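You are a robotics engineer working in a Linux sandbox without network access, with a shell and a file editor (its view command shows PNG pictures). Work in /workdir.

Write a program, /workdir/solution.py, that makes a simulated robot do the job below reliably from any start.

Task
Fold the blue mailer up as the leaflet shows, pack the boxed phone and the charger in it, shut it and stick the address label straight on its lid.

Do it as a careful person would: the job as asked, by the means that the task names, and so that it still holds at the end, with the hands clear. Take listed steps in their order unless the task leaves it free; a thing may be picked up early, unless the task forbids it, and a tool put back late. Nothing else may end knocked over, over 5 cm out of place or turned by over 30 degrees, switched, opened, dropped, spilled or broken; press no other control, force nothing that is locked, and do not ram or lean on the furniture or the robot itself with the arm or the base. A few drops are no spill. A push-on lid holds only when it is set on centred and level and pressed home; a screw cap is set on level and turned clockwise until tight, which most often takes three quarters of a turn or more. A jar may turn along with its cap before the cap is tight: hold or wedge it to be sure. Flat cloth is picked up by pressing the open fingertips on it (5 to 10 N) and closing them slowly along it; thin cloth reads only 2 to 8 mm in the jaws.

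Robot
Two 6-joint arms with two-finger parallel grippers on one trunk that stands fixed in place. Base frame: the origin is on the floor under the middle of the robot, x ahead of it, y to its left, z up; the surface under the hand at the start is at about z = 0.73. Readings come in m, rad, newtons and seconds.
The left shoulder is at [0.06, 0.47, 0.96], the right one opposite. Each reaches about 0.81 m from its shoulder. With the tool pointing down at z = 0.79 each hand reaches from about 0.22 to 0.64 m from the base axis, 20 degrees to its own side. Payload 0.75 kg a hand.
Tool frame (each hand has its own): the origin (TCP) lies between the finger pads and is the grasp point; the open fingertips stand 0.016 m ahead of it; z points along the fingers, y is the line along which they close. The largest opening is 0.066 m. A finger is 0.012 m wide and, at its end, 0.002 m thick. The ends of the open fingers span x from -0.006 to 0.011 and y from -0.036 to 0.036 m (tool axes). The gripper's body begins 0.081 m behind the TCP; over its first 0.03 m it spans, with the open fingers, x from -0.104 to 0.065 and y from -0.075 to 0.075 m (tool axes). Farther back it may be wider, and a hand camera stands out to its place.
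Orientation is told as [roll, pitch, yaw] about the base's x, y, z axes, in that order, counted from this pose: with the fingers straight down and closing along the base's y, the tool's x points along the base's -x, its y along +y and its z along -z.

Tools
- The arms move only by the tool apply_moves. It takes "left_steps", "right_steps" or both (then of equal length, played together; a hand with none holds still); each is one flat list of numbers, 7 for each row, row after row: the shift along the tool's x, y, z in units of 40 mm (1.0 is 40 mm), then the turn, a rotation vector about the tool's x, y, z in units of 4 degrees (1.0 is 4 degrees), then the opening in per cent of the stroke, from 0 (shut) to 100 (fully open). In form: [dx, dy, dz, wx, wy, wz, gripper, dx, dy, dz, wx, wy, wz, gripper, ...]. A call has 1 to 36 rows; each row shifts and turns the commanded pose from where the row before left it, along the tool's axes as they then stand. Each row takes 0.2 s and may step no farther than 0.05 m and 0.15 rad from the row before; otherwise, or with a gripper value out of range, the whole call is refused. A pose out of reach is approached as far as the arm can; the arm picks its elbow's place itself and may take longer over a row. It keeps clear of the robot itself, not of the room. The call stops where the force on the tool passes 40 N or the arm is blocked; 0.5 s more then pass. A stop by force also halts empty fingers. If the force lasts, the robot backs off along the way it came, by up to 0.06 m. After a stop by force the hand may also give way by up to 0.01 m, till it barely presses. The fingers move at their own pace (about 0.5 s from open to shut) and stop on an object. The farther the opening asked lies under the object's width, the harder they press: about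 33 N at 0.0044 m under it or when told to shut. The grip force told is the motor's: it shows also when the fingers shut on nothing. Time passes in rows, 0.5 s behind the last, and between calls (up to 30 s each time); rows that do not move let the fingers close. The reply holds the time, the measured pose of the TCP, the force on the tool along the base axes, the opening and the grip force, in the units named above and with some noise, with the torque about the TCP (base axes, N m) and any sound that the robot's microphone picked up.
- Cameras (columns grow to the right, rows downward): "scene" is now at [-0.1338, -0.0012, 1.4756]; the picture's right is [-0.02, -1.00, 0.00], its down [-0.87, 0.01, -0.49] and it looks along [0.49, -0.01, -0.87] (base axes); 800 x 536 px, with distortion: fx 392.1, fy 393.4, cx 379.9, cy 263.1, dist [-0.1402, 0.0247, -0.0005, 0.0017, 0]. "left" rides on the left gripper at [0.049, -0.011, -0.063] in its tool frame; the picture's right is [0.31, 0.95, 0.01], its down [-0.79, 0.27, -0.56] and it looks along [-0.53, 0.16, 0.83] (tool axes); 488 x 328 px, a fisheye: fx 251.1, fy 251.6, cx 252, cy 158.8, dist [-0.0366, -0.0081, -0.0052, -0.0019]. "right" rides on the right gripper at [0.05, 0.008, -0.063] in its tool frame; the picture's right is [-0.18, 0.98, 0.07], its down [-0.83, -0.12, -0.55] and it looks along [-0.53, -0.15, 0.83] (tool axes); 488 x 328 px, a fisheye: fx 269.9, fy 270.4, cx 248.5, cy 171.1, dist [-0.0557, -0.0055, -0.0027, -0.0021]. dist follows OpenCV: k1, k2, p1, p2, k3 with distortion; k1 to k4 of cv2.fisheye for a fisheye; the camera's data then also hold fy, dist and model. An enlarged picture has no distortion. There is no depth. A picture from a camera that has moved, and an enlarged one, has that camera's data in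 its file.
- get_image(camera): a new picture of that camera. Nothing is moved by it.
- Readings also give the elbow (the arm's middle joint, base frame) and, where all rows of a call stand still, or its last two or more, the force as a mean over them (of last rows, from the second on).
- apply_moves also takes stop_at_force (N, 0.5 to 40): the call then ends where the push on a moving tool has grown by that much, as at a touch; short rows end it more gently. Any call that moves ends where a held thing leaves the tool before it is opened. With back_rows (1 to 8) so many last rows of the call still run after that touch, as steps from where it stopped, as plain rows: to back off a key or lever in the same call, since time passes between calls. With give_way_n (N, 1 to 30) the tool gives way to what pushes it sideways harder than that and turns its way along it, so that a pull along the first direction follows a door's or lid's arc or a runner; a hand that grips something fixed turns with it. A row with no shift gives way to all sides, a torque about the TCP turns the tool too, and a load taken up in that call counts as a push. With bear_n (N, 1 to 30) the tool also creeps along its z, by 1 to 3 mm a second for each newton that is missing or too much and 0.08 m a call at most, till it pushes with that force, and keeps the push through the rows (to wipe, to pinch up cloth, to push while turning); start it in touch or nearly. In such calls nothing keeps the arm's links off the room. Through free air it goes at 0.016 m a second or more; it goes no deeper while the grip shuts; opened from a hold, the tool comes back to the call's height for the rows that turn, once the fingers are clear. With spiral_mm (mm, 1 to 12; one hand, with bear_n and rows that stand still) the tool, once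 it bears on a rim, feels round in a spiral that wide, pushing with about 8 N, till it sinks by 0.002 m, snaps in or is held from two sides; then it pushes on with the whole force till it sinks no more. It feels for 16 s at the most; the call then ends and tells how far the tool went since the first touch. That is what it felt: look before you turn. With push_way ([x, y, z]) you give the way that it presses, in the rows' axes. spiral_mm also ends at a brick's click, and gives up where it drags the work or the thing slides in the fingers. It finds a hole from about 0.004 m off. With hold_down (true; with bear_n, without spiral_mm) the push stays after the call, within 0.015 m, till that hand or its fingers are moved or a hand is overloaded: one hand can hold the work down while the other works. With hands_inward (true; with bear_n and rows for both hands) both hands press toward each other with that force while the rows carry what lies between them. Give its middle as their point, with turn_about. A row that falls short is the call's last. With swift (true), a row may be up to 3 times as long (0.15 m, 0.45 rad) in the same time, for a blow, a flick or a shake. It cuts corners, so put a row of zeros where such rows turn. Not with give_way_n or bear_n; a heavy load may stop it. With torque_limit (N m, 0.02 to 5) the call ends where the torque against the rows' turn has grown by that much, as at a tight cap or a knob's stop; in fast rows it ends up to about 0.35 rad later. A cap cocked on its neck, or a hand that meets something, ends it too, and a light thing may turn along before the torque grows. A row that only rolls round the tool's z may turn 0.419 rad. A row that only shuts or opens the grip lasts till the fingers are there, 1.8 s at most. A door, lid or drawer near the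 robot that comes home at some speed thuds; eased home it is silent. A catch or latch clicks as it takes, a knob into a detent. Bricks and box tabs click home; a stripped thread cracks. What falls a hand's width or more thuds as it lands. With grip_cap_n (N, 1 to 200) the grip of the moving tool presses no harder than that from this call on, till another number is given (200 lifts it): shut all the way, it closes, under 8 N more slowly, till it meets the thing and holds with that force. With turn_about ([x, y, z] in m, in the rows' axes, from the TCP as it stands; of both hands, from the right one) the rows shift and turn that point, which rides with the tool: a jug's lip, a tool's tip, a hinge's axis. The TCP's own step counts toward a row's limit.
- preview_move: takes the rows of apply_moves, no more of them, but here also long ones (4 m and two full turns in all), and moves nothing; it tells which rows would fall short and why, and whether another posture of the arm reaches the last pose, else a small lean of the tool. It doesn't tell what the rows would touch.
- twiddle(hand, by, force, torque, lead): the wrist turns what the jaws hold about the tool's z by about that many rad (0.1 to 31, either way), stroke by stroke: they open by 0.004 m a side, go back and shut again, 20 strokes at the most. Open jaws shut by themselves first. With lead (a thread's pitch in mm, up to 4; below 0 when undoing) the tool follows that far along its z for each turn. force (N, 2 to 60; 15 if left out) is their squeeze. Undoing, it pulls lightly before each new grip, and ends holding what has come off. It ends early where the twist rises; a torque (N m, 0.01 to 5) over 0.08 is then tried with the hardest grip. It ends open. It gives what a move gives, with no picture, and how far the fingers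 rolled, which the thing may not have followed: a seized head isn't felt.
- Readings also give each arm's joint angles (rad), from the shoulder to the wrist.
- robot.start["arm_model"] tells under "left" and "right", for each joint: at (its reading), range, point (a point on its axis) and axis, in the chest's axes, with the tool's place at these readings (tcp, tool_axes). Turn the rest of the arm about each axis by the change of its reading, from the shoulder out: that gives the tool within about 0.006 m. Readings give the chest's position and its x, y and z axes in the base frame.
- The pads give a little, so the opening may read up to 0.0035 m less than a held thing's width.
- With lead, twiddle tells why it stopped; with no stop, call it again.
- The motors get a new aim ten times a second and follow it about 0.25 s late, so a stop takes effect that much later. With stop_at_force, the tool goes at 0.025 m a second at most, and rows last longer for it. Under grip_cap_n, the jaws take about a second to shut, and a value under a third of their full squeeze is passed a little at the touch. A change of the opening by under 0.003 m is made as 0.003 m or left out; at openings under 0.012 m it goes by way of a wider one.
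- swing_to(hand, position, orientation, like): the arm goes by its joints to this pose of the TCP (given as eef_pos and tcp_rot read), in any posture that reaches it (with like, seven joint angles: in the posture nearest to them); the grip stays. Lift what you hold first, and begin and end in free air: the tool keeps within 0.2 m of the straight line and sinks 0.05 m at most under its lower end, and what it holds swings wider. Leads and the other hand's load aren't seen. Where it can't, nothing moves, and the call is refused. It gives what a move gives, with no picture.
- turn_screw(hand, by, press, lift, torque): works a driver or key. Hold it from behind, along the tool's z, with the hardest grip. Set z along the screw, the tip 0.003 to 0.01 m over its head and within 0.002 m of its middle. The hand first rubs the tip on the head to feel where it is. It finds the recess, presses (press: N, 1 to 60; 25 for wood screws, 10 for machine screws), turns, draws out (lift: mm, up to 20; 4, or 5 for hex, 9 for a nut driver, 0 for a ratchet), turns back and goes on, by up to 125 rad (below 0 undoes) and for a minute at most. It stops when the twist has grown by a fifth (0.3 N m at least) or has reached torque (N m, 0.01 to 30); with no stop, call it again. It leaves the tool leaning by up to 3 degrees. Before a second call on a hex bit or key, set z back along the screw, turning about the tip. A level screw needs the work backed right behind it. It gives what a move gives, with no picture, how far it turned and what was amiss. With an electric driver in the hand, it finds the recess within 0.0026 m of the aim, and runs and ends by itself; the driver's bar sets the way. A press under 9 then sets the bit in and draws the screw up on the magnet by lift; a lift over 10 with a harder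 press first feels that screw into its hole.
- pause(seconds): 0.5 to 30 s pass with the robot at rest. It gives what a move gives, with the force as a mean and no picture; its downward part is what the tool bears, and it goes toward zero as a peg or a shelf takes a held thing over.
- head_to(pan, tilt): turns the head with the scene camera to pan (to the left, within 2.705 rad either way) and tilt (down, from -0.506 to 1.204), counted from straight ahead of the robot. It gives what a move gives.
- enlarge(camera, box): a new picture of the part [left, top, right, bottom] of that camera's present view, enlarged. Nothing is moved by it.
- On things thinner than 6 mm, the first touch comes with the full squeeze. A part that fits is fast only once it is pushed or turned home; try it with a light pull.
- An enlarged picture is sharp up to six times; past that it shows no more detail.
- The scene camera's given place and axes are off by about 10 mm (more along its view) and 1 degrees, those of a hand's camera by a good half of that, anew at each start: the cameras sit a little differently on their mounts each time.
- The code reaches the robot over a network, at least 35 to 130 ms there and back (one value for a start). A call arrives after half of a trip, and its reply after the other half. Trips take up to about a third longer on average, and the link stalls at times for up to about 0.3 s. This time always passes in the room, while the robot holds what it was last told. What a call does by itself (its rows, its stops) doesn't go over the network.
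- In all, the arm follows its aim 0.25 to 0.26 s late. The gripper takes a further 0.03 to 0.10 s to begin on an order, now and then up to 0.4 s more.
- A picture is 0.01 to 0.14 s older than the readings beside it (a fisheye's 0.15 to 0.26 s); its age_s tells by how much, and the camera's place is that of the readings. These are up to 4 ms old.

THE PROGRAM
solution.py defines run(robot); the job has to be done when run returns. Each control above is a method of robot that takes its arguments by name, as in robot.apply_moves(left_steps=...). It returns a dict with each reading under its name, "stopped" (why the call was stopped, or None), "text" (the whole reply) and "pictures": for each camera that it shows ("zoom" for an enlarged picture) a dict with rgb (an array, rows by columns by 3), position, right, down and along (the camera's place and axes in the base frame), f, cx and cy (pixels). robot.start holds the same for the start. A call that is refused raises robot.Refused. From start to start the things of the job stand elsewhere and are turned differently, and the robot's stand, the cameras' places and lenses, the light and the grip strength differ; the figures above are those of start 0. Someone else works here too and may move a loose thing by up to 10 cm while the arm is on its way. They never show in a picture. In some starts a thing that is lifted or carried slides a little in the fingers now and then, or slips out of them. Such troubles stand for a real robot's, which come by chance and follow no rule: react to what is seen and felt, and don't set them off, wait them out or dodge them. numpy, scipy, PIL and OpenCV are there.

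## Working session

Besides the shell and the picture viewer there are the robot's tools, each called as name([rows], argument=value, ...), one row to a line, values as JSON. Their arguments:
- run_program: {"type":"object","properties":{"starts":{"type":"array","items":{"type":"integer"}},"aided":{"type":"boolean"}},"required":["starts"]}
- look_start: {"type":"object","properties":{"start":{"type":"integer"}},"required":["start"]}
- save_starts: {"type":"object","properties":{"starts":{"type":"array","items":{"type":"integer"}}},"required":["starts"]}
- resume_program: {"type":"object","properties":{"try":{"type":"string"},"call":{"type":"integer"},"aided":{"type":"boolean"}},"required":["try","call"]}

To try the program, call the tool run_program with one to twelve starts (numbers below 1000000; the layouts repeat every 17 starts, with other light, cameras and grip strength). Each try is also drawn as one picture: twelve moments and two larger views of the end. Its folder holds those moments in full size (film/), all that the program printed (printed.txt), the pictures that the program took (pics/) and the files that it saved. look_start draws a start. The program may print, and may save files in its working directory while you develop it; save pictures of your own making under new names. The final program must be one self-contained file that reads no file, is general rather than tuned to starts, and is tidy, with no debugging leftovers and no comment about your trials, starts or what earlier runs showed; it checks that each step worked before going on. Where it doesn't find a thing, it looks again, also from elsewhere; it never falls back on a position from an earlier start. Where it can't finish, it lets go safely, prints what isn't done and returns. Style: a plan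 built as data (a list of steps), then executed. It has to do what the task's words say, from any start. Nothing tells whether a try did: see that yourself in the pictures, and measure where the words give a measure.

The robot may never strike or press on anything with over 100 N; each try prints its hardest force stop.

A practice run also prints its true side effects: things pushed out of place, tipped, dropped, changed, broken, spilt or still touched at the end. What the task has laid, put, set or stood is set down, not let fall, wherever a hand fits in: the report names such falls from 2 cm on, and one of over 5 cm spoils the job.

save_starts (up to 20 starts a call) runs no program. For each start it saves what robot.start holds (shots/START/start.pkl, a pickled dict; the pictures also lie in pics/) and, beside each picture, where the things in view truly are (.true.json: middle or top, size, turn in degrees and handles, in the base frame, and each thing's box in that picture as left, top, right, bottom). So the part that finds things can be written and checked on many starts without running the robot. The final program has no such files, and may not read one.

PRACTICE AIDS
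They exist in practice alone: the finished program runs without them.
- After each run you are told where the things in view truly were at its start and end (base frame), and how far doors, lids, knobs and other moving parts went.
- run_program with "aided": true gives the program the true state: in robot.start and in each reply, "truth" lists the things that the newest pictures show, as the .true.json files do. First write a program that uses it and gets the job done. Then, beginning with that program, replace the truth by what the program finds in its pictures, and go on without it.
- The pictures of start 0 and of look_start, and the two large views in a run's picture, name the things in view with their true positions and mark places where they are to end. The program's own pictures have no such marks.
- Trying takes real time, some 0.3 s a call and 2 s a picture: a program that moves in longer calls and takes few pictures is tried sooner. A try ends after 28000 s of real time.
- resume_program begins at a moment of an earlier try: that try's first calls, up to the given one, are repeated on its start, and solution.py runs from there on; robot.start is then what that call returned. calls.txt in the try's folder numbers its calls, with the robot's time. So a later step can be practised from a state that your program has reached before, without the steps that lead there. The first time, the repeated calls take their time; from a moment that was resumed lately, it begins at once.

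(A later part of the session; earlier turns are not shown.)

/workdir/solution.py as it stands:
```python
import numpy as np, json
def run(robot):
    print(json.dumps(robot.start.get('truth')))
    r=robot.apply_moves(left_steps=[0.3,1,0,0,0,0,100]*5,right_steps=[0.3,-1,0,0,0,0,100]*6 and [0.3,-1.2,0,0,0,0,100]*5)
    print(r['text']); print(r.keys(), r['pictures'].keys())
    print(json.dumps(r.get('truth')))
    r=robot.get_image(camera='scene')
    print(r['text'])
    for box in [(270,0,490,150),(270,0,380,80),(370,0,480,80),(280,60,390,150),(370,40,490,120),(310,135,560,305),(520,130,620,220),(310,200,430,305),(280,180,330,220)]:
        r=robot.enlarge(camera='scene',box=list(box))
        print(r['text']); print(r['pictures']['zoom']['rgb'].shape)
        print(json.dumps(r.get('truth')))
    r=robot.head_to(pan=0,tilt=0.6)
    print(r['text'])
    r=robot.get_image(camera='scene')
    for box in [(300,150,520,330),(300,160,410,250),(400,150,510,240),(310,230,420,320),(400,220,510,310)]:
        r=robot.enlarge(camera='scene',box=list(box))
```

```bash
cd /workdir; ls runs/002_start4 runs/002_start4/*/; cat runs/002_start4/calls.txt | cut -c1-200; grep -v '^\[{' runs/002_start4/printed.txt | head -60 | cut -c1-400
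```

```text
runs/002_start4:
calls.txt
film
film.png
pics
printed.txt
solution.py

runs/002_start4/film/:
00_0s.png
01_0s.png
02_2s.png
03_2s.png
04_2s.png
05_2s.png
06_4s.png
07_4s.png
08_4s.png
09_4s.png
10_4s.png
11_4s.png

runs/002_start4/pics/:
000_left.json
000_left.png
000_right.json
000_right.png
000_scene.json
000_scene.png
002_scene.json
002_scene.png
003_zoom.json
003_zoom.png
004_zoom.json
004_zoom.png
005_zoom.json
005_zoom.png
006_zoom.json
006_zoom.png
007_zoom.json
007_zoom.png
008_zoom.json
008_zoom.png
009_zoom.json
009_zoom.png
010_zoom.json
010_zoom.png
011_zoom.json
011_zoom.png
013_scene.json
013_scene.png
014_zoom.json
014_zoom.png
015_zoom.json
015_zoom.png
016_zoom.json
016_zoom.png
017_zoom.json
017_zoom.png
018_zoom.json
018_zoom.png
1 1.6 s apply_moves
2 1.6 s get_image
3 1.7 s enlarge
4 1.8 s enlarge
5 1.9 s enlarge
6 1.9 s enlarge
7 2.0 s enlarge
8 2.1 s enlarge
9 2.2 s enlarge
10 2.2 s enlarge
11 2.3 s enlarge
12 3.7 s head_to
13 3.7 s get_image
14 3.8 s enlarge
15 3.9 s enlarge
16 4.0 s enlarge
17 4.0 s enlarge
18 4.1 s enlarge
t: 1.6
left_eef_pos: [0.3296, 0.4356, 0.9964]
left_tcp_rot: [0.005, 0.014, -0.002]
left_force: [4.4, -0.8, 1.0]
left_moment: [-0.02, -0.02, 0.07]
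left_grip_width: 0.0659
left_grip_force: 0.0
left_joint angles: [0.127, -0.251, 0.0, 2.056, -0.002, 1.354, 0.126]
left_elbow: [0.0431, 0.4721, 1.2652]
right_eef_pos: [0.3241, -0.4039, 0.9695]
right_tcp_rot: [0.0, 0.015, 0.004]
right_force: [4.1, 0.1, 1.1]
right_moment: [-0.04, 0.05, 0.0]
right_grip_width: 0.0659
right_grip_force: 0.0
right_joint angles: [0.243, -0.223, 0.0, 2.122, 0.003, 1.26, 0.237]
right_elbow: [0.0521, -0.4719, 1.266]
left joints allow a turn about the tool's z of: [3.142, -2.793]
right joints allow a turn about the tool's z of: [2.793, -3.142]
chest position: [-0.0, -0.0, 0.96]
chest axes: [[1.0, 0.0, 0.0], [0.0, 1.0, 0.0], [0.0, 0.0, 1.0]]
head pan, tilt: [0.054, 1.016]
dict_keys(['stopped', 'text', 't', 'left_eef_pos', 'left_tcp_rot', 'left_force', 'left_moment', 'left_grip_width', 'left_grip_force', 'left_joint angles', 'left_elbow', 'right_eef_pos', 'right_tcp_rot', 'right_force', 'right_moment', 'right_grip_width', 'right_grip_force', 'right_joint angles', 'right_elbow', "left joints allow a turn about the tool's z of", "right joints allow a turn about the to
taken
3.35 times; it has an f, cx and cy of its own
(538, 800, 3)
6.07 times; it has an f, cx and cy of its own
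(538, 800, 3)
6.20 times; it has an f, cx and cy of its own
(538, 800, 3)
5.68 times; it has an f, cx and cy of its own
(538, 800, 3)
6.36 times; it has an f, cx and cy of its own
(538, 800, 3)
3.12 times; it has an f, cx and cy of its own
(538, 800, 3)
5.75 times; it has an f, cx and cy of its own
(538, 800, 3)
5.11 times; it has an f, cx and cy of its own
(538, 800, 3)
13.26 times; it has an f, cx and cy of its own
(538, 800, 3)
t: 3.7
left_eef_pos: [0.3291, 0.4371, 0.996]
left_tcp_rot: [0.005, 0.016, 0.0]
left_force: [4.3, -1.6, 1.6]
left_moment: [0.03, 0.01, 0.0]
left_grip_width: 0.0659
left_grip_force: 0.1
left_joint angles: [0.124, -0.253, 0.0, 2.058, -0.002, 1.354, 0.122]
left_elbow: [0.0431, 0.4721, 1.2652]
right_eef_pos: [0.3238, -0.4056, 0.9694]
right_tcp_rot: [0.0, 0.017, 0.002]
right_force: [4.7, 1.2, 0.1]
right_moment: [-0.05, 0.05, 0.03]
right_grip_width: 0.0659
right_grip_force: 0.1
right_joint angles: [0.236, -0.227, 0.0, 2.124, 0.005, 1.26, 0.232]
right_elbow: [0.0508, -0.4721, 1.2659]
chest position: [-0.0, -0.0, 0.96]
```

View /workdir/runs/002_start4/film.png

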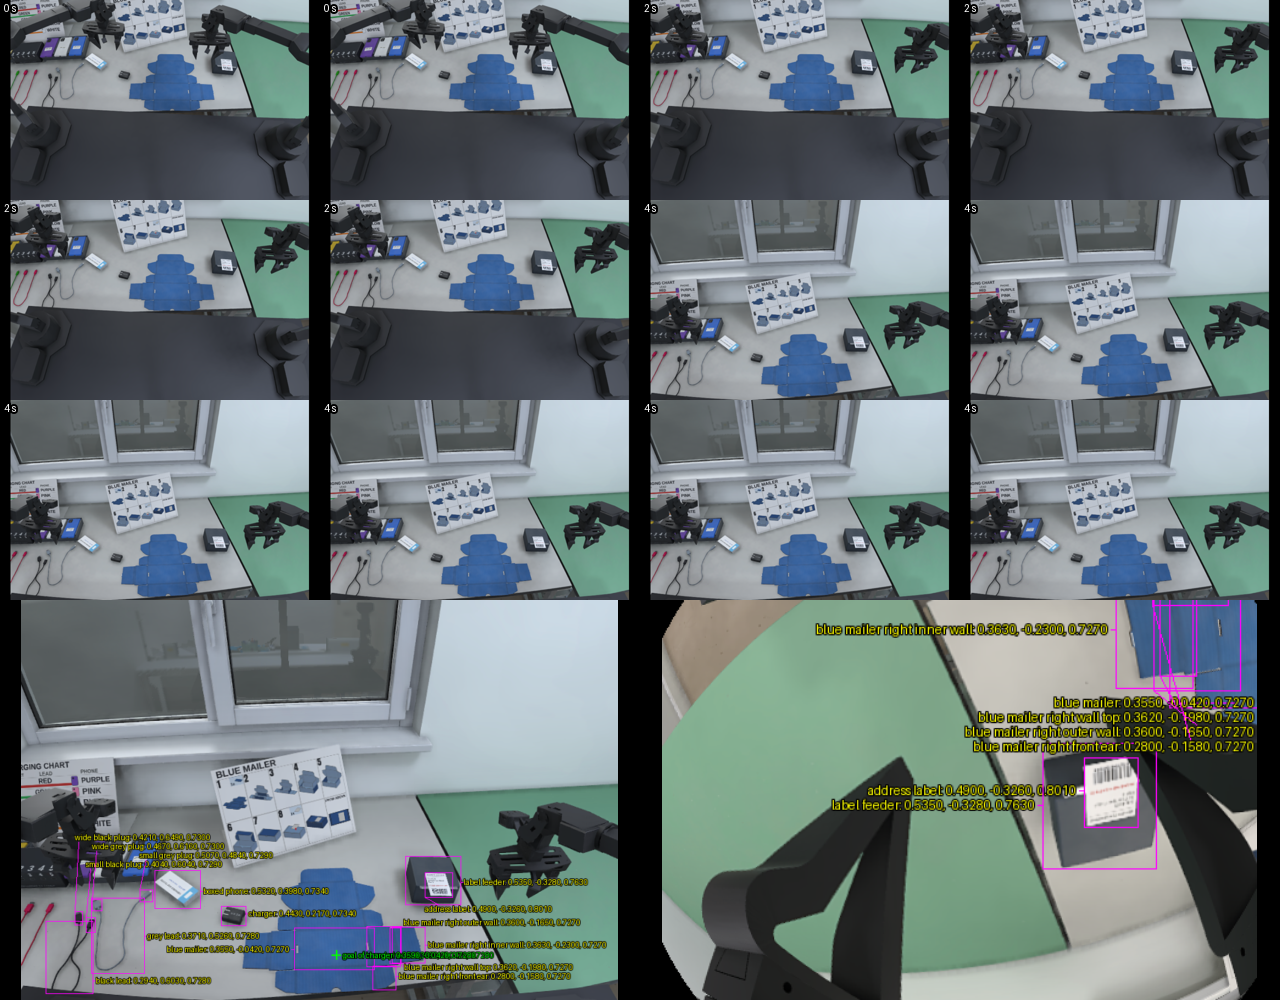

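```bash
cd /workdir; cat > mont.py <<'E'
import sys
from PIL import Image, ImageDraw
def mont(out, files, cols=2, w=800):
    ims=[Image.open(f).convert('RGB') for f in files]
    ims=[im.resize((w,int(im.height*w/im.width)),Image.LANCZOS) for im in ims]
    h=max(im.height for im in ims); rows=(len(ims)+cols-1)//cols
    W=Image.new('RGB',(cols*w,rows*h))
    for j,im in enumerate(ims):
        ImageDraw.Draw(im).text((3,3),files[j].split('/')[-1],fill=(255,0,0))
        W.paste(im,((j%cols)*w,(j//cols)*h))
    W.save(out)
if __name__=='__main__':
    mont(sys.argv[1],sys.argv[4:],int(sys.argv[2]),int(sys.argv[3]))
E
P=runs/002_start4/pics; python3 mont.py pics/a.png 2 800 $P/004_zoom.png $P/005_zoom.png $P/006_zoom.png $P/007_zoom.png;  python3 mont.py pics/b.png 2 800 $P/008_zoom.png $P/009_zoom.png $P/010_zoom.png $P/011_zoom.png
```

```text
(no output)
```

View /workdir/pics/a.png

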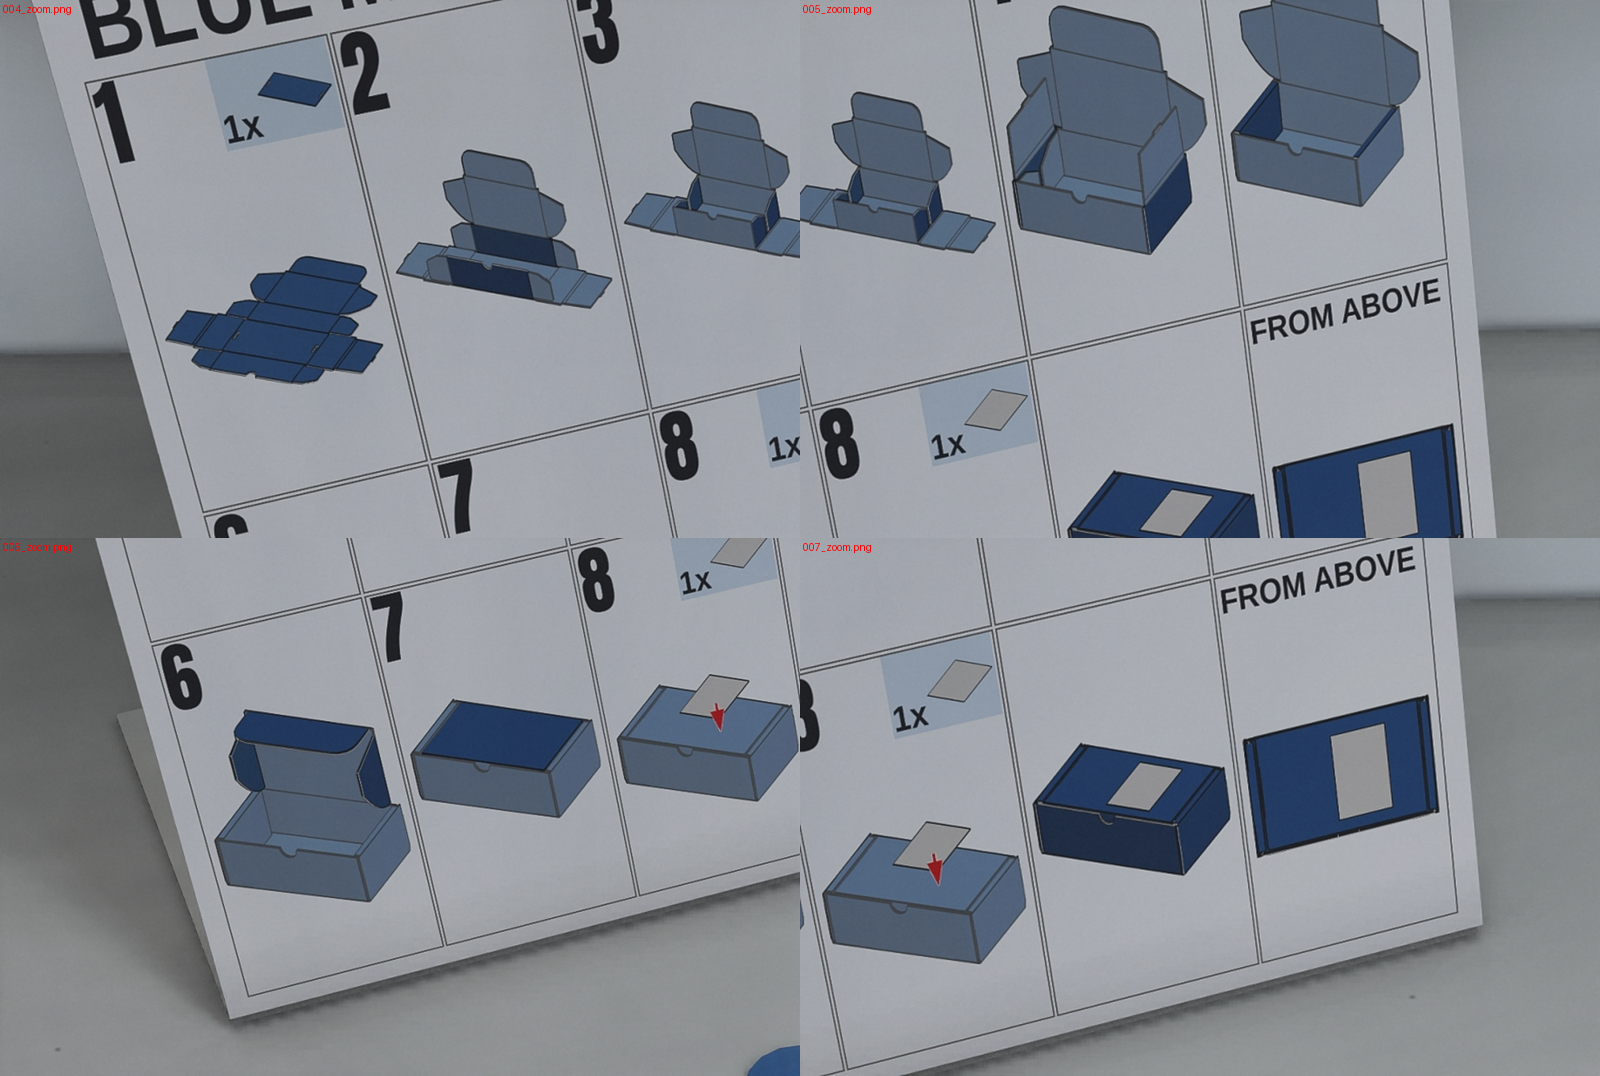

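View /workdir/pics/b.png

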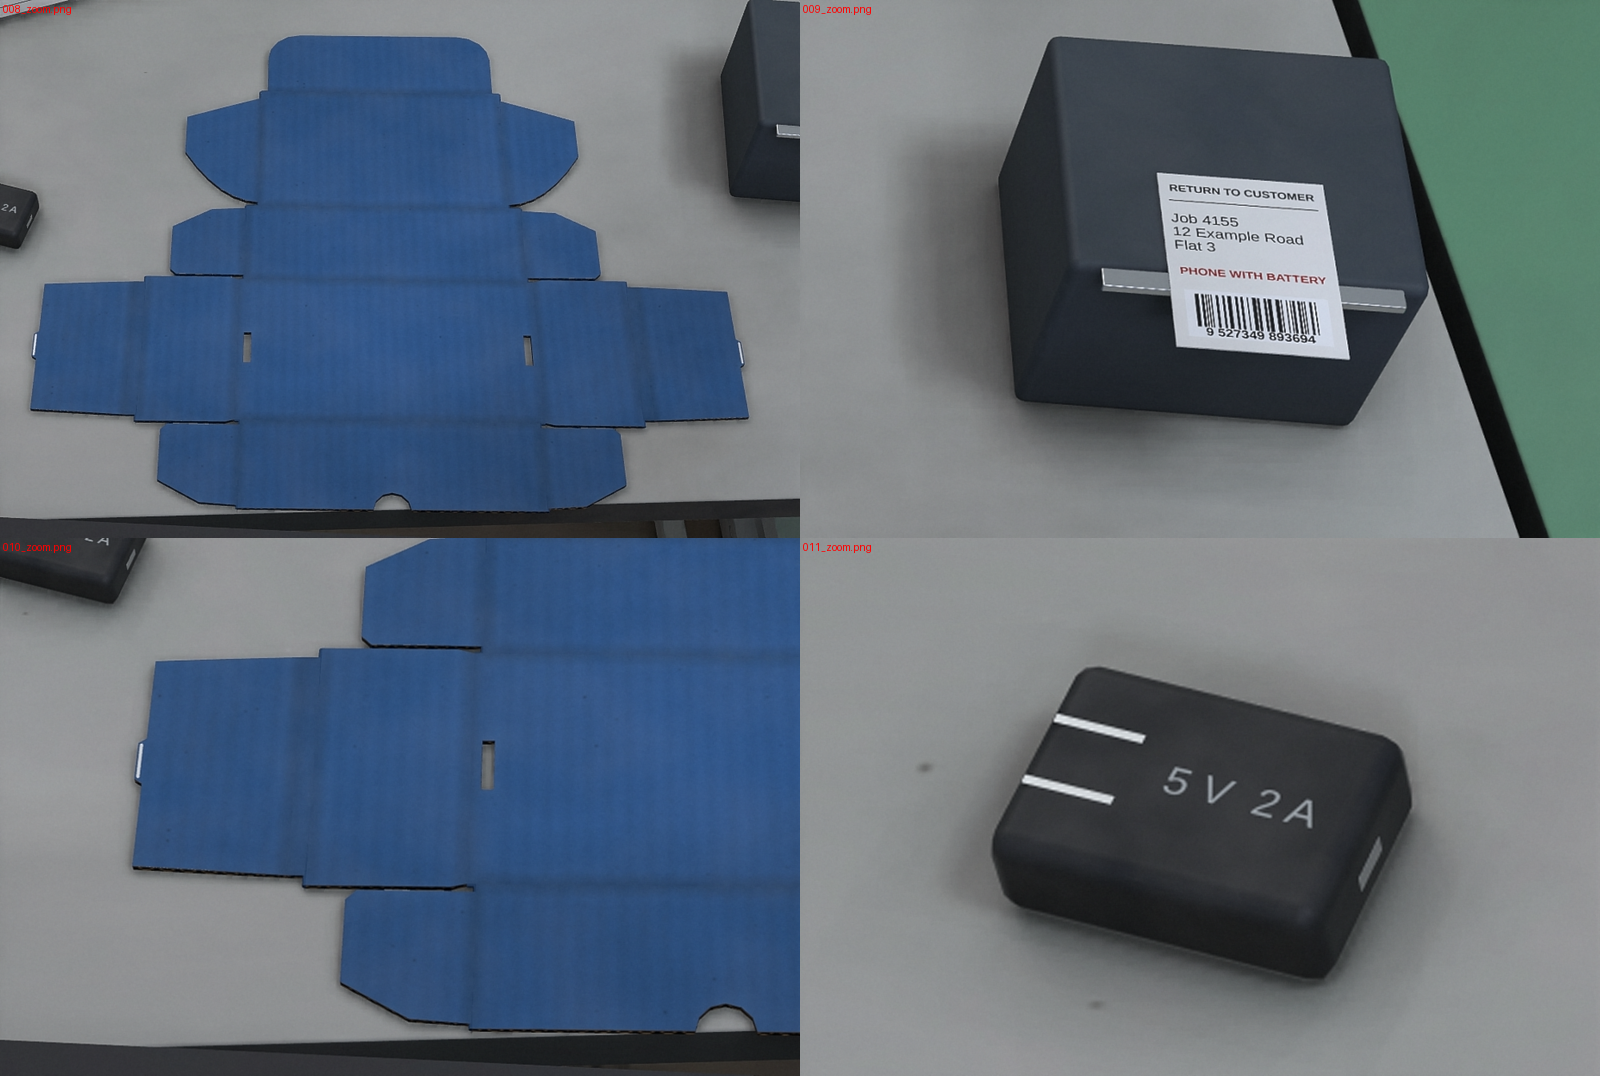

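```bash
cd /workdir; cat > geo0.py <<'E'
import json,glob,numpy as np,collections
acc=collections.defaultdict(list)
for i in range(17):
    th={}
    for f in glob.glob(f'shots/{i}/pics/*.true.json'):
        for t in json.load(open(f))['things']: th[t['name']]=t
    c=np.array(th['blue mailer']['centre']); 
    l=th.get('blue mailer left inner wall'); r=th.get('blue mailer right inner wall')
    if not(l and r): continue
    d=np.array(l['handles'][0])-np.array(r['handles'][0]); a=np.arctan2(d[1],d[0])-np.pi/2
    R=np.array([[np.cos(a),-np.sin(a),0],[np.sin(a),np.cos(a),0],[0,0,1]])
    for n,t in th.items():
        if 'pivot' in t:
            acc[n+' pivot'].append(R.T@(np.array(t['pivot'])-c)); acc[n+' centre'].append(R.T@(np.array(t['centre'])-c))
            if 'handles' in t: acc[n+' handle'].append(R.T@(np.array(t['handles'][0])-c))
    acc['inside'].append(R.T@(np.array(th['blue mailer inside']['top'])-c))
for n in sorted(acc): print(n[12:] or n,len(acc[n]),np.round(np.mean(acc[n],0)*1000,1),np.round(np.std(acc[n],0)*1000,1))
import pickle
s=pickle.load(open('shots/4/start.pkl','rb')); print(s['text'])
for i in range(17):
    s=pickle.load(open(f'shots/{i}/start.pkl','rb')); print(i,s['head pan, tilt'],[(k,v['rgb'].shape[:2],v['f'],v['model'] if 'model' in v else None,np.round(v['position']-(np.array(s[k+'_eef_pos']) if k!='scene' else 0),3).tolist()) for k,v in s['pictures'].items()], s['arm_model']['left']['point'][1])
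E
python3 geo0.py
```

```text
back wall centre 10 [81.  0.  0.] [0.2 0.3 0. ]
back wall pivot 10 [51.7  0.   0. ] [0.5 0.4 0. ]
front wall centre 9 [-80.6   0.    0. ] [0.3 0.5 0. ]
front wall pivot 9 [-51.4  -0.    0. ] [0.3 0.5 0. ]
left back ear centre 7 [ 79.7 112.3   0. ] [0.2 0.6 0. ]
left back ear handle 7 [ 75.7 129.3   0. ] [0.4 0.4 0. ]
left back ear pivot 7 [82.  89.8  0. ] [0.4 0.4 0. ]
left front ear centre 7 [-79.5 112.6   0. ] [0.3 0.6 0. ]
left front ear handle 7 [-75.5 129.5   0. ] [0.3 0.4 0. ]
left front ear pivot 7 [-81.6  90.    0. ] [0.3 0.2 0. ]
left inner wall centre 13 [1.00e-01 1.88e+02 0.00e+00] [0.3 0.4 0. ]
left inner wall handle 13 [  0.  209.1   0. ] [0.3 0.3 0. ]
left inner wall pivot 13 [1.000e-01 1.591e+02 0.000e+00] [0.4 0.3 0. ]
left lid wing centre 4 [161.  103.3   0. ] [0.3 0.2 0. ]
left lid wing handle 4 [170.9 123.7   0. ] [0.2 0.3 0. ]
left lid wing pivot 4 [159.   81.9   0. ] [0.3 0.2 0. ]
left outer wall centre 10 [1.000e-01 1.229e+02 0.000e+00] [0.4 0.4 0. ]
left outer wall pivot 10 [ 0.  93.4  0. ] [0.3 0.5 0. ]
left wall top centre 11 [1.00e-01 1.56e+02 0.00e+00] [0.2 0.4 0. ]
left wall top pivot 11 [1.000e-01 1.522e+02 0.000e+00] [0.3 0.2 0. ]
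lid centre 4 [160.4  -0.2   0. ] [0.5 0.6 0. ]
lid pivot 4 [ 1.105e+02 -1.000e-01  0.000e+00] [0.4 0.5 0. ]
right back ear centre 12 [  79.7 -112.4    0. ] [0.4 0.4 0. ]
right back ear handle 12 [  75.8 -129.3    0. ] [0.2 0.5 0. ]
right back ear pivot 12 [ 81.9 -89.9   0. ] [0.3 0.5 0. ]
right front ear centre 12 [ -79.6 -112.7    0. ] [0.3 0.4 0. ]
right front ear handle 12 [ -75.6 -129.4    0. ] [0.4 0.5 0. ]
right front ear pivot 12 [-81.7 -89.8   0. ] [0.4 0.4 0. ]
right inner wall centre 13 [   0.  -187.9    0. ] [0.5 0.4 0. ]
right inner wall handle 13 [   0.  -209.2    0. ] [0.3 0.5 0. ]
right inner wall pivot 13 [   0.2 -159.     0. ] [0.4 0.5 0. ]
right lid wing centre 4 [ 160.6 -103.7    0. ] [0.6 0.3 0. ]
right lid wing handle 4 [ 170.9 -124.1    0. ] [0.3 0.4 0. ]
right lid wing pivot 4 [158.5 -82.2   0. ] [0.2 0.6 0. ]
right outer wall centre 13 [  -0. -123.    0.] [0.5 0.6 0. ]
right outer wall pivot 13 [  0.  -93.5   0. ] [0.5 0.4 0. ]
right wall top centre 13 [ 1.000e-01 -1.557e+02  0.000e+00] [0.3 0.4 0. ]
right wall top pivot 13 [   0.2 -152.4    0. ] [0.4 0.3 0. ]
inside 13 [3.9 0.  1.5] [0.3 0.4 0.5]
t: 0.0
left_eef_pos: [0.3874, 0.2387, 0.9958]
left_tcp_rot: [0.009, 0.01, 0.0]
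left_force: [-0.8, 0.2, 0.2]
left_moment: [0.07, 0.02, -0.01]
left_grip_width: 0.0659
left_grip_force: 0.1
left_joint angles: [0.616, 0.164, 0.0, 1.576, 0.0, 1.415, 0.614]
left_elbow: [0.148, 0.4078, 1.2459]
right_eef_pos: [0.3827, -0.1676, 0.9688]
right_tcp_rot: [-0.01, 0.01, 0.0]
right_force: [-0.8, 0.6, 0.0]
right_moment: [-0.03, -0.01, -0.02]
right_grip_width: 0.0659
right_grip_force: 0.1
right_joint angles: [0.752, 0.319, 0.0, 1.445, 0.0, 1.393, 0.752]
right_elbow: [0.1698, -0.367, 1.226]
chest position: [-0.0, -0.0, 0.96]
chest axes: [[1.0, 0.0003, 0.0], [-0.0003, 1.0, 0.0], [0.0, 0.0, 1.0]]
head pan, tilt: [0.054, 1.016]
0 [-0.017, 1.059] [('scene', (536, 800), 392.1, 'radial', [-0.134, -0.001, 1.476]), ('right', (328, 488), 269.9, 'fisheye', [-0.049, 0.009, 0.063]), ('left', (328, 488), 251.1, 'fisheye', [-0.049, -0.01, 0.064])] [0.06, 0.47, 0.0]
1 [-0.119, 0.798] [('scene', (536, 800), 439.7, 'radial', [-0.116, -0.011, 1.497]), ('right', (328, 488), 247.6, 'fisheye', [-0.052, 0.02, 0.066]), ('left', (328, 488), 257.6, 'fisheye', [-0.05, -0.012, 0.066])] [0.06, 0.47, 0.0]
2 [-0.061, 0.88] [('scene', (536, 800), 423.9, 'radial', [-0.121, -0.005, 1.49]), ('right', (328, 488), 263.6, 'fisheye', [-0.049, 0.021, 0.065]), ('left', (328, 488), 265.3, 'fisheye', [-0.048, -0.014, 0.064])] [0.06, 0.47, 0.0]
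3 [-0.134, 1.066] [('scene', (536, 800), 362.8, 'radial', [-0.135, -0.01, 1.475]), ('right', (328, 488), 274.7, 'fisheye', [-0.045, 0.011, 0.064]), ('left', (328, 488), 269.8, 'fisheye', [-0.051, -0.016, 0.066])] [0.06, 0.47, 0.0]
4 [0.054, 1.016] [('scene', (536, 800), 473.2, 'radial', [-0.13, 0.004, 1.479]), ('right', (328, 488), 274.0, 'fisheye', [-0.049, 0.009, 0.067]), ('left', (328, 488), 271.1, 'fisheye', [-0.055, -0.009, 0.067])] [0.06, 0.47, 0.0]
5 [0.161, 1.201] [('scene', (536, 800), 362.1, 'radial', [-0.146, 0.01, 1.466]), ('right', (328, 488), 252.5, 'fisheye', [-0.047, 0.011, 0.062]), ('left', (328, 488), 271.6, 'fisheye', [-0.048, -0.019, 0.069])] [0.06, 0.47, 0.0]
6 [-0.152, 1.052] [('scene', (536, 800), 332.8, 'radial', [-0.134, -0.011, 1.476]), ('right', (328, 488), 261.9, 'fisheye', [-0.056, 0.015, 0.068]), ('left', (328, 488), 258.0, 'fisheye', [-0.052, -0.017, 0.064])] [0.06, 0.47, 0.0]
7 [0.312, 1.052] [('scene', (536, 800), 404.2, 'radial', [-0.137, 0.023, 1.476]), ('right', (328, 488), 271.1, 'fisheye', [-0.051, 0.016, 0.065]), ('left', (328, 488), 248.6, 'fisheye', [-0.043, -0.015, 0.06])] [0.06, 0.47, 0.0]
8 [0.063, 0.826] [('scene', (536, 800), 366.8, 'radial', [-0.118, 0.006, 1.495]), ('right', (328, 488), 280.7, 'fisheye', [-0.048, 0.012, 0.062]), ('left', (328, 488), 262.0, 'fisheye', [-0.044, -0.015, 0.065])] [0.06, 0.47, 0.0]
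9 [0.227, 1.093] [('scene', (536, 800), 384.6, 'radial', [-0.138, 0.016, 1.473]), ('right', (328, 488), 266.7, 'fisheye', [-0.046, 0.014, 0.066]), ('left', (328, 488), 252.1, 'fisheye', [-0.049, -0.007, 0.065])] [0.06, 0.47, 0.0]
10 [0.099, 1.136] [('scene', (536, 800), 491.4, 'radial', [-0.14, 0.007, 1.47]), ('right', (328, 488), 243.6, 'fisheye', [-0.049, 0.021, 0.062]), ('left', (328, 488), 253.7, 'fisheye', [-0.043, -0.017, 0.064])] [0.06, 0.47, 0.0]
11 [-0.065, 1.012] [('scene', (536, 800), 460.5, 'radial', [-0.13, -0.005, 1.479]), ('right', (328, 488), 269.6, 'fisheye', [-0.05, 0.013, 0.064]), ('left', (328, 488), 261.2, 'fisheye', [-0.044, -0.012, 0.065])] [0.06, 0.47, 0.0]
12 [0.202, 0.922] [('scene', (536, 800), 383.7, 'radial', [-0.125, 0.017, 1.486]), ('right', (328, 488), 265.2, 'fisheye', [-0.052, 0.014, 0.064]), ('left', (328, 488), 271.0, 'fisheye', [-0.048, -0.016, 0.066])] [0.06, 0.47, 0.0]
13 [-0.232, 0.981] [('scene', (536, 800), 462.4, 'radial', [-0.13, -0.018, 1.482]), ('right', (328, 488), 274.8, 'fisheye', [-0.048, 0.018, 0.066]), ('left', (328, 488), 255.8, 'fisheye', [-0.054, -0.021, 0.066])] [0.06, 0.47, 0.0]
14 [0.096, 1.061] [('scene', (536, 800), 338.8, 'radial', [-0.134, 0.007, 1.475]), ('right', (328, 488), 269.7, 'fisheye', [-0.049, 0.012, 0.067]), ('left', (328, 488), 258.1, 'fisheye', [-0.051, -0.014, 0.067])] [0.06, 0.47, 0.0]
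15 [-0.019, 0.913] [('scene', (536, 800), 417.9, 'radial', [-0.123, -0.002, 1.487]), ('right', (328, 488), 256.3, 'fisheye', [-0.052, 0.01, 0.062]), ('left', (328, 488), 261.8, 'fisheye', [-0.052, -0.014, 0.067])] [0.06, 0.47, 0.0]
16 [0.134, 0.976] [('scene', (536, 800), 410.1, 'radial', [-0.128, 0.011, 1.482]), ('right', (328, 488), 276.1, 'fisheye', [-0.053, 0.013, 0.068]), ('left', (328, 488), 267.5, 'fisheye', [-0.048, -0.013, 0.069])] [0.06, 0.47, 0.0]
```

```bash
cd /workdir; cat runs/002_start4/pics/008_zoom.json; cat > geo1.py <<'E'
import json,numpy as np,cv2
from PIL import Image
c=json.load(open('runs/002_start4/pics/008_zoom.json')); im=np.array(Image.open('runs/002_start4/pics/008_zoom.png').convert('RGB'))
a=np.radians(2.2); C=np.array([0.355,-0.042,0.7285])
s=3
X,Y=np.meshgrid(np.arange(290,-130,-1/s)/1000,np.arange(240,-240,-1/s)/1000,indexing='ij')
P=np.stack([C[0]+np.cos(a)*X-np.sin(a)*Y,C[1]+np.sin(a)*X+np.cos(a)*Y,C[2]+0*X],-1)-c['position']
z=P@c['along']; u=c['f']*(P@c['right'])/z+c['cx']; v=c['f']*(P@c['down'])/z+c['cy']
o=cv2.remap(im,u.astype('f4'),v.astype('f4'),cv2.INTER_CUBIC)
for x in range(-120,290,20):
    r=int((290-x)*s); cv2.line(o,(0,r),(2000,r),(255,255,0),1) if x%100==0 else cv2.line(o,(0,r),(20,r),(255,255,0),1); cv2.putText(o,str(x),(22,r),0,0.4,(255,0,0))
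for y in range(-240,240,20):
    r=int((240-y)*s); cv2.line(o,(r,0),(r,2000 if y%100==0 else 20),(255,255,0),1); cv2.putText(o,str(y),(r,30),0,0.4,(255,0,0))
Image.fromarray(o).save('pics/a.png')
o=cv2.remap(im,u.astype('f4'),v.astype('f4'),cv2.INTER_CUBIC).astype(float)
m=((o[...,2]-o[...,0])>38).astype('u1')
cs,_=cv2.findContours(m,cv2.RETR_LIST,cv2.CHAIN_APPROX_NONE)
for k in sorted(cs,key=cv2.contourArea)[::-1][:4]:
    p=cv2.approxPolyDP(k,2.5,True)[:,0]
    print([(round(290-r/s,1),round(240-q/s,1)) for q,r in p.tolist()])
E
python3 geo1.py
```

```text
{"position": [-0.1305, 0.0042, 1.4788], "right": [0.0545, -0.9985, 0.0], "down": [-0.8489, -0.0463, -0.5265], "along": [0.5257, 0.0287, -0.8502], "f": 1474.6, "cx": 286.2, "cy": 392.4, "age_s": 0.031}[(58.3, 225.0), (27.7, 224.7), (23.7, 225.0), (22.3, 226.3), (8.0, 225.7), (5.0, 226.7), (2.0, 224.7), (-32.0, 224.0), (-35.0, 163.7), (-36.3, 162.0), (-38.7, 162.0), (-39.3, 159.7), (-39.3, 110.3), (-37.7, 104.0), (-39.7, 100.3), (-41.3, 101.0), (-41.0, 142.0), (-45.0, 146.0), (-78.7, 145.7), (-93.0, 121.0), (-94.3, 101.0), (-96.3, 99.3), (-96.0, 22.3), (-89.3, 19.0), (-86.3, 15.7), (-85.3, 12.0), (-87.3, 4.3), (-90.3, 1.3), (-95.3, -0.3), (-96.0, -3.3), (-95.7, -78.0), (-93.3, -79.7), (-92.0, -100.0), (-77.7, -124.0), (-44.3, -124.0), (-40.7, -120.3), (-41.3, -79.3), (-40.3, -78.3), (-38.3, -79.0), (-37.3, -82.3), (-38.7, -86.3), (-38.7, -139.0), (-34.3, -140.7), (-30.3, -201.7), (3.0, -201.7), (6.7, -203.7), (8.3, -202.7), (22.7, -203.3), (27.0, -201.3), (59.7, -200.7), (62.0, -140.7), (66.7, -138.3), (67.7, -91.0), (68.7, -92.7), (69.0, -120.0), (72.3, -123.7), (106.0, -123.7), (120.3, -100.3), (121.7, -80.3), (124.3, -76.7), (124.7, -71.0), (126.0, -70.0), (127.7, -71.7), (131.3, -84.3), (136.3, -92.0), (145.7, -102.0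), (158.0, -111.3), (169.7, -118.3), (198.7, -118.3), (200.7, -116.7), (217.3, -70.0), (223.3, -69.3), (225.7, -64.0), (254.3, -64.3), (263.0, -62.7), (270.7, -58.0), (275.7, -50.3), (277.0, -44.7), (277.3, 67.0), (275.7, 75.3), (271.3, 82.0), (264.0, 87.3), (256.7, 89.0), (226.0, 88.7), (223.0, 94.0), (217.3, 94.7), (200.0, 142.3), (198.3, 143.0), (169.7, 142.7), (156.3, 134.7), (146.0, 126.3), (136.3, 116.0), (130.0, 105.3), (126.3, 93.7), (124.7, 94.3), (124.0, 100.3), (121.3, 103.7), (120.3, 123.3), (105.7, 147.3), (74.3, 147.3), (71.0, 146.3), (68.3, 143.3), (68.7, 127.0), (67.3, 115.0), (66.3, 161.0), (65.3, 162.7), (61.7, 164.0), (59.7, 218.0)]
[(24.7, 98.3), (23.7, 94.7), (3.7, 94.3), (2.7, 95.3), (3.7, 99.3), (21.7, 99.7)]
[(25.0, -73.0), (25.0, -75.7), (21.7, -77.0), (3.7, -77.0), (2.7, -75.3), (4.0, -72.0), (24.0, -72.0)]
[(66.0, -78.0), (68.7, -79.0), (67.7, -87.3), (65.0, -81.3)]
```

View /workdir/pics/a.png

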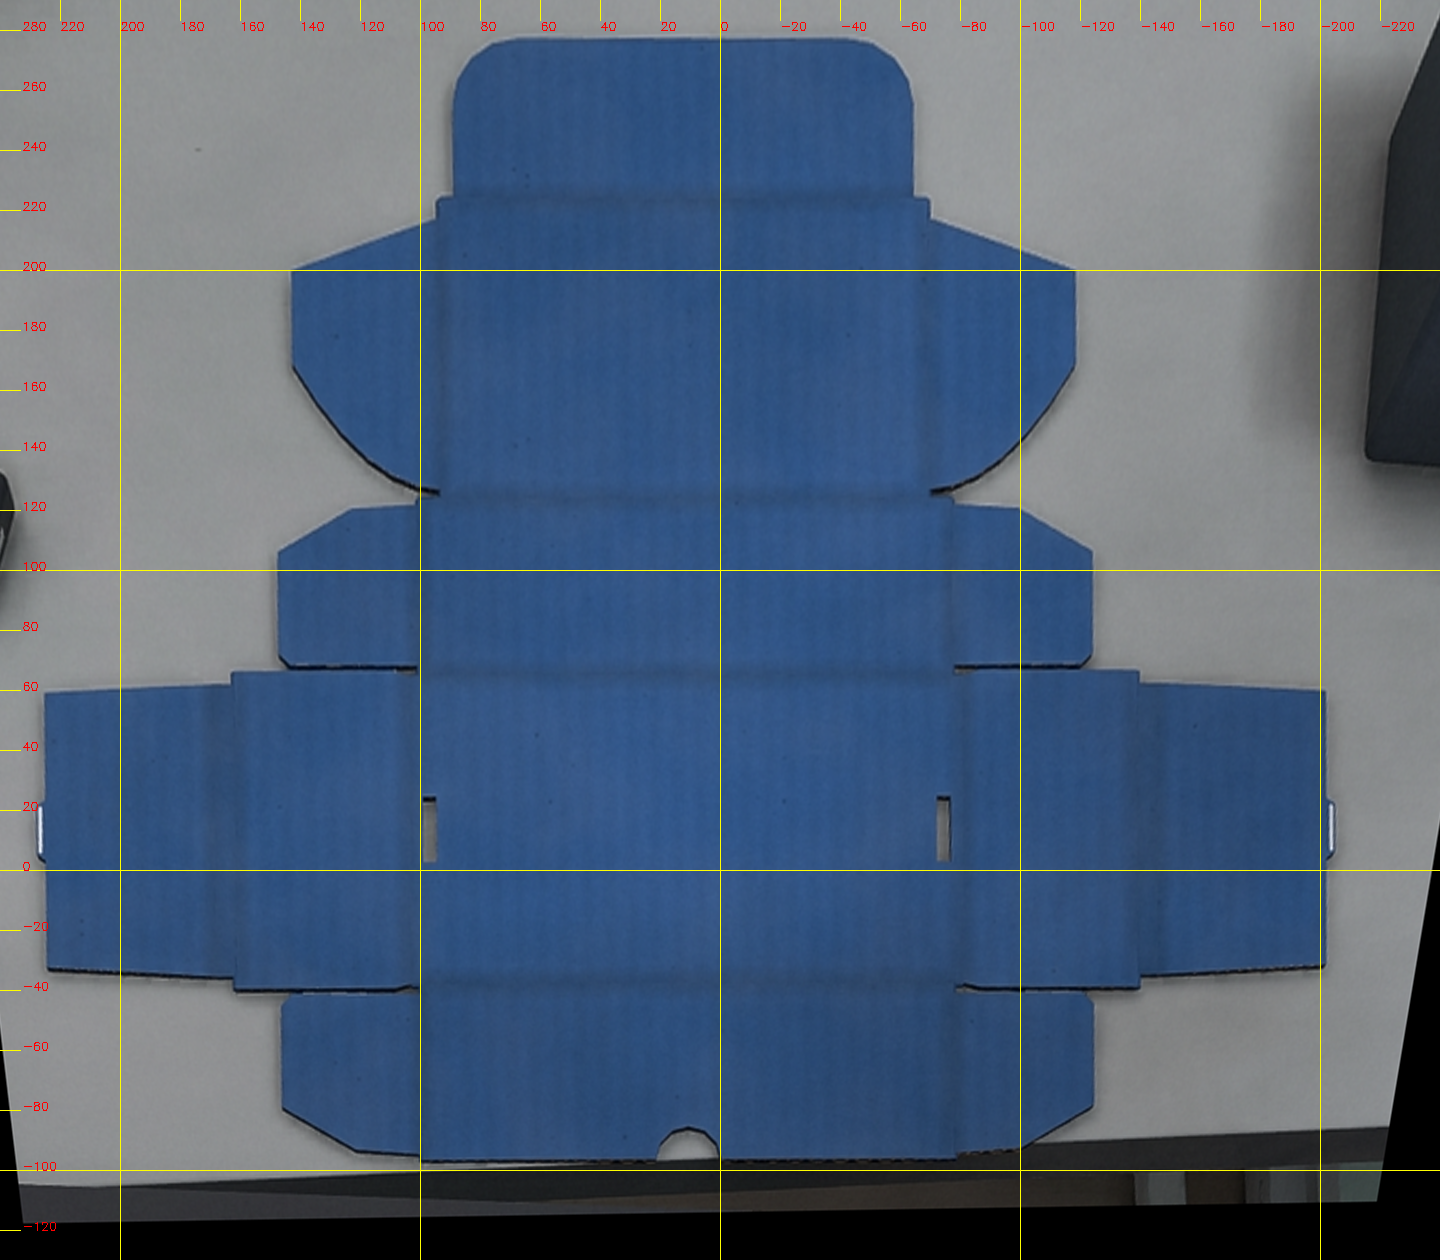

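```bash
mkdir -p /workdir/src /workdir/exp; cd /workdir
cat > src/a_base.py <<'E'
import numpy as np
import cv2
from scipy.optimize import least_squares
from scipy.spatial.transform import Rotation

HANDS = ("left", "right")
SIDE = {"left": 1.0, "right": -1.0}
DOWN = np.diag([-1.0, 1.0, -1.0])
EX, EY, EZ = np.eye(3)
TIP = 0.016
STROKE = 0.066


def unit(v):
    v = np.asarray(v, float)
    return v / np.linalg.norm(v)


def rotv(v):
    return cv2.Rodrigues(np.asarray(v, float))[0]


def turn(axis, degrees):
    return rotv(unit(axis) * np.radians(degrees))


def logv(R):
    return Rotation.from_matrix(R).as_rotvec()


def pose(R=np.eye(3), p=(0, 0, 0)):
    T = np.eye(4)
    T[:3, :3], T[:3, 3] = R, p
    return T


def inv(T):
    return pose(T[:3, :3].T, -T[:3, :3].T @ T[:3, 3])


def apply(T, points):
    return np.asarray(points, float) @ T[:3, :3].T + T[:3, 3]


def twist(x):
    return pose(rotv(x[3:6]), x[:3])


def blend(A, B, s):
    return pose(A[:3, :3] @ rotv(s * logv(A[:3, :3].T @ B[:3, :3])), A[:3, 3] + s * (B[:3, 3] - A[:3, 3]))


def rot_y(a):
    c, s = np.cos(a), np.sin(a)
    return np.array([[c, 0, s], [0, 1, 0], [-s, 0, c]])


def rot_z(a):
    c, s = np.cos(a), np.sin(a)
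    return np.array([[c, -s, 0], [s, c, 0], [0, 0, 1]])


UPPER = np.array([0.0596, 0.0, 0.3])
FORE, HAND_LENGTH = 0.3, 0.1997
LIMITS = np.array([[-3.05, 3.05], [-1.81, 1.22], [0.035, 3.1], [-3.05, 3.05], [-1.83, 2.19], [-3.05, 3.05]])


def shoulder(hand):
    return np.array([0.06, 0.47 * SIDE[hand], 0.96])


def forward(hand, q):
    """Pose of the TCP, and each joint's point and axis."""
    s = SIDE[hand]
    R1 = rot_z(-s * q[0])
    R2 = R1 @ rot_y(q[1])
    R3 = R2 @ rot_y(q[2])
    R4 = R3 @ rot_z(-s * q[3])
    R5 = R4 @ rot_y(q[4])
    R6 = R5 @ rot_z(-s * q[5])
    base = shoulder(hand)
    elbow = base + R2 @ UPPER
    wrist = elbow + R3[:, 2] * FORE
    points = np.array([base, base, elbow, wrist, wrist, wrist])
    axes = np.array([-s * EZ, R1[:, 1], R1[:, 1], -s * R3[:, 2], R4[:, 1], -s * R5[:, 2]])
    return pose(R6, wrist + R6[:, 2] * HAND_LENGTH), points, axes


def inverse(hand, T, near):
    """Joint angles for a TCP pose, on the wrist branch nearest to `near`; None if out of reach."""
    s = SIDE[hand]
    w = T[:3, 3] - T[:3, 2] * HAND_LENGTH - shoulder(hand)
    a, d = np.linalg.norm(UPPER), np.linalg.norm(w)
    if d > a + FORE - 1e-4:
        return None
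    bend = np.arctan2(UPPER[0], UPPER[2])
    azimuth = np.arctan2(w[1], w[0])
    q1 = np.arctan2(np.hypot(w[0], w[1]), w[2]) - np.arccos((a * a + d * d - FORE ** 2) / (2 * a * d)) - bend
    q2 = np.pi - np.arccos((a * a + FORE ** 2 - d * d) / (2 * a * FORE)) + bend
    M = (rot_z(azimuth) @ rot_y(q1 + q2)).T @ T[:3, :3]
    options = []
    for k in (1, -1):
        q = np.array([-s * azimuth, q1, q2, -s * np.arctan2(k * M[1, 2], k * M[0, 2]),
                      k * np.arccos(np.clip(M[2, 2], -1, 1)), -s * np.arctan2(k * M[2, 1], -k * M[2, 0])])
        options.append(near + (q - near + np.pi) % (2 * np.pi) - np.pi)
    return min(options, key=lambda q: np.abs(q - near).sum())


def read_pose(reply, hand):
    return pose(Rotation.from_euler("xyz", reply[hand + "_tcp_rot"]).as_matrix() @ DOWN, reply[hand + "_eef_pos"])


def read_joints(reply, hand):
    return np.delete(reply[hand + "_joint angles"], 2)


def aim(z, x):
    """Tool axes with the fingers along z and the tool's x as near to x as can be."""
    z = unit(z)
    y = unit(np.cross(z, x))
    return np.column_stack([np.cross(y, z), y, z])
E
cat > exp/raw.py <<'E'
import pickle
class Raw:
    def __init__(s,robot):
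        s.r=robot; s.last=robot.start; s.cmd={h:read_pose(s.last,h) for h in HANDS}; s.g={h:100 for h in HANDS}; s.log=[]
    def swing(s,h,T):
        s.last=s.r.swing_to(hand=h,position=T[:3,3].tolist(),orientation=Rotation.from_matrix(T[:3,:3]@DOWN).as_euler('xyz').tolist()); s.cmd[h]=T
    def go(s,step=0.04,hold=0,grip={},kw={},**t):
        s.g.update(grip)
        n=max(max(int(np.ceil(np.linalg.norm(T[:3,3]-s.cmd[h][:3,3])/step)),int(np.ceil(np.linalg.norm(logv(s.cmd[h][:3,:3].T@T[:3,:3]))/0.14)),1) for h,T in t.items())
        rows={}
        for h,T in t.items():
            P=[blend(s.cmd[h],T,i/n) for i in range(n+1)]+[T]*hold
            rows[h]=[]
            for A,B in zip(P,P[1:]):
                D=inv(A)@B; rows[h].append([*(D[:3,3]/0.04),*(np.degrees(logv(D[:3,:3]))/4),s.g[h]])
            s.cmd[h]=T
        for i in range(0,n+hold,36):
            s.last=s.r.apply_moves(**{h+'_steps':[float(v) for r in rows[h][i:i+36] for v in r] for h in t},**kw)
            if s.last['stopped']: print('STOP',s.last['stopped'])
        return s.last
    def show(s,h,tag=''):
        M=read_pose(s.last,h); C=s.cmd[h]
        print(tag,h,'t',s.last['t'],'pos',M[:3,3],'err',np.round((M[:3,3]-C[:3,3])*1000,1),np.round(np.degrees(logv(M[:3,:3]@C[:3,:3].T)),1),'F',s.last[h+'_force'],'q',read_joints(s.last,h),'dq',np.round(read_joints(s.last,h)-inverse(h,C,read_joints(s.last,h)),3))
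    def snap(s,cam,tag=None,box=None):
        r=s.r.get_image(camera=cam) if box is None else s.r.enlarge(camera=cam,box=box)
        s.log.append(dict(tag=tag,cam=cam,pic=r['pictures'][cam if box is None else 'zoom'],truth=r.get('truth'),reply={k:v for k,v in s.last.items() if k not in('pictures','truth')},cmd=dict(s.cmd)))
        return r
    def save(s): pickle.dump(s.log,open('log.pkl','wb'))
E
cat > exp/e1.py <<'E'
def run(robot):
    import os
    print(os.getcwd())
    b=Raw(robot)
    th={t['name']:t for t in robot.start['truth']}; m=th['blue mailer']; c=np.array(m['centre'])
    for h in HANDS: print(np.round(forward(h,read_joints(b.last,h))[0]-read_pose(b.last,h),4))
    for i in range(3):
        b.go(**b.cmd); b.show('left','zero')
    home={h:pose(DOWN,(0.33,0.4*SIDE[h],0.95)) for h in HANDS}
    for h in HANDS:
        b.swing(h,home[h]); b.show(h,'swing'); print(b.last['text'][-300:])
    b.go(**home); b.show('left'); b.show('right')
    r=b.snap('scene'); print(r.keys())
    rng=np.random.default_rng(1)
    for h in HANDS:
        s=SIDE[h]; q=read_joints(b.last,h); n=0
        while n<16:
            p=c+[rng.uniform(-0.06,0.14),s*rng.uniform(0.0,0.16),rng.uniform(0.09,0.2)]
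            R=rotv([rng.uniform(-0.8,0.2)*s,rng.uniform(-0.5,0.5),0])@rot_z(-s*rng.uniform(-0.6,2.2))@DOWN
            T=pose(R,p); ok=True; qq=q
            for k in range(1,21):
                qq=inverse(h,blend(b.cmd[h],T,k/20),qq)
                if qq is None or (qq<LIMITS[:,0]+0.1).any() or (qq>LIMITS[:,1]-0.05).any() or abs(qq[4])<0.2: ok=False;break
            if not ok: continue
            q=qq;n+=1
            b.go(hold=3,**{h:T}); b.show(h,n); b.snap(h,n)
        b.go(hold=3,grip={h:50},**{h:T}); b.snap(h,'g50')
        b.go(hold=3,grip={h:0},**{h:T}); b.snap(h,'g0')
        b.go(grip={h:100},**{h:pose(T[:3,:3],T[:3,3]+[0,0,0.1])})
        b.swing(h,home[h])
    b.save()
E
cat src/a_base.py exp/raw.py exp/e1.py > solution.py
```

```text
(no output)
```

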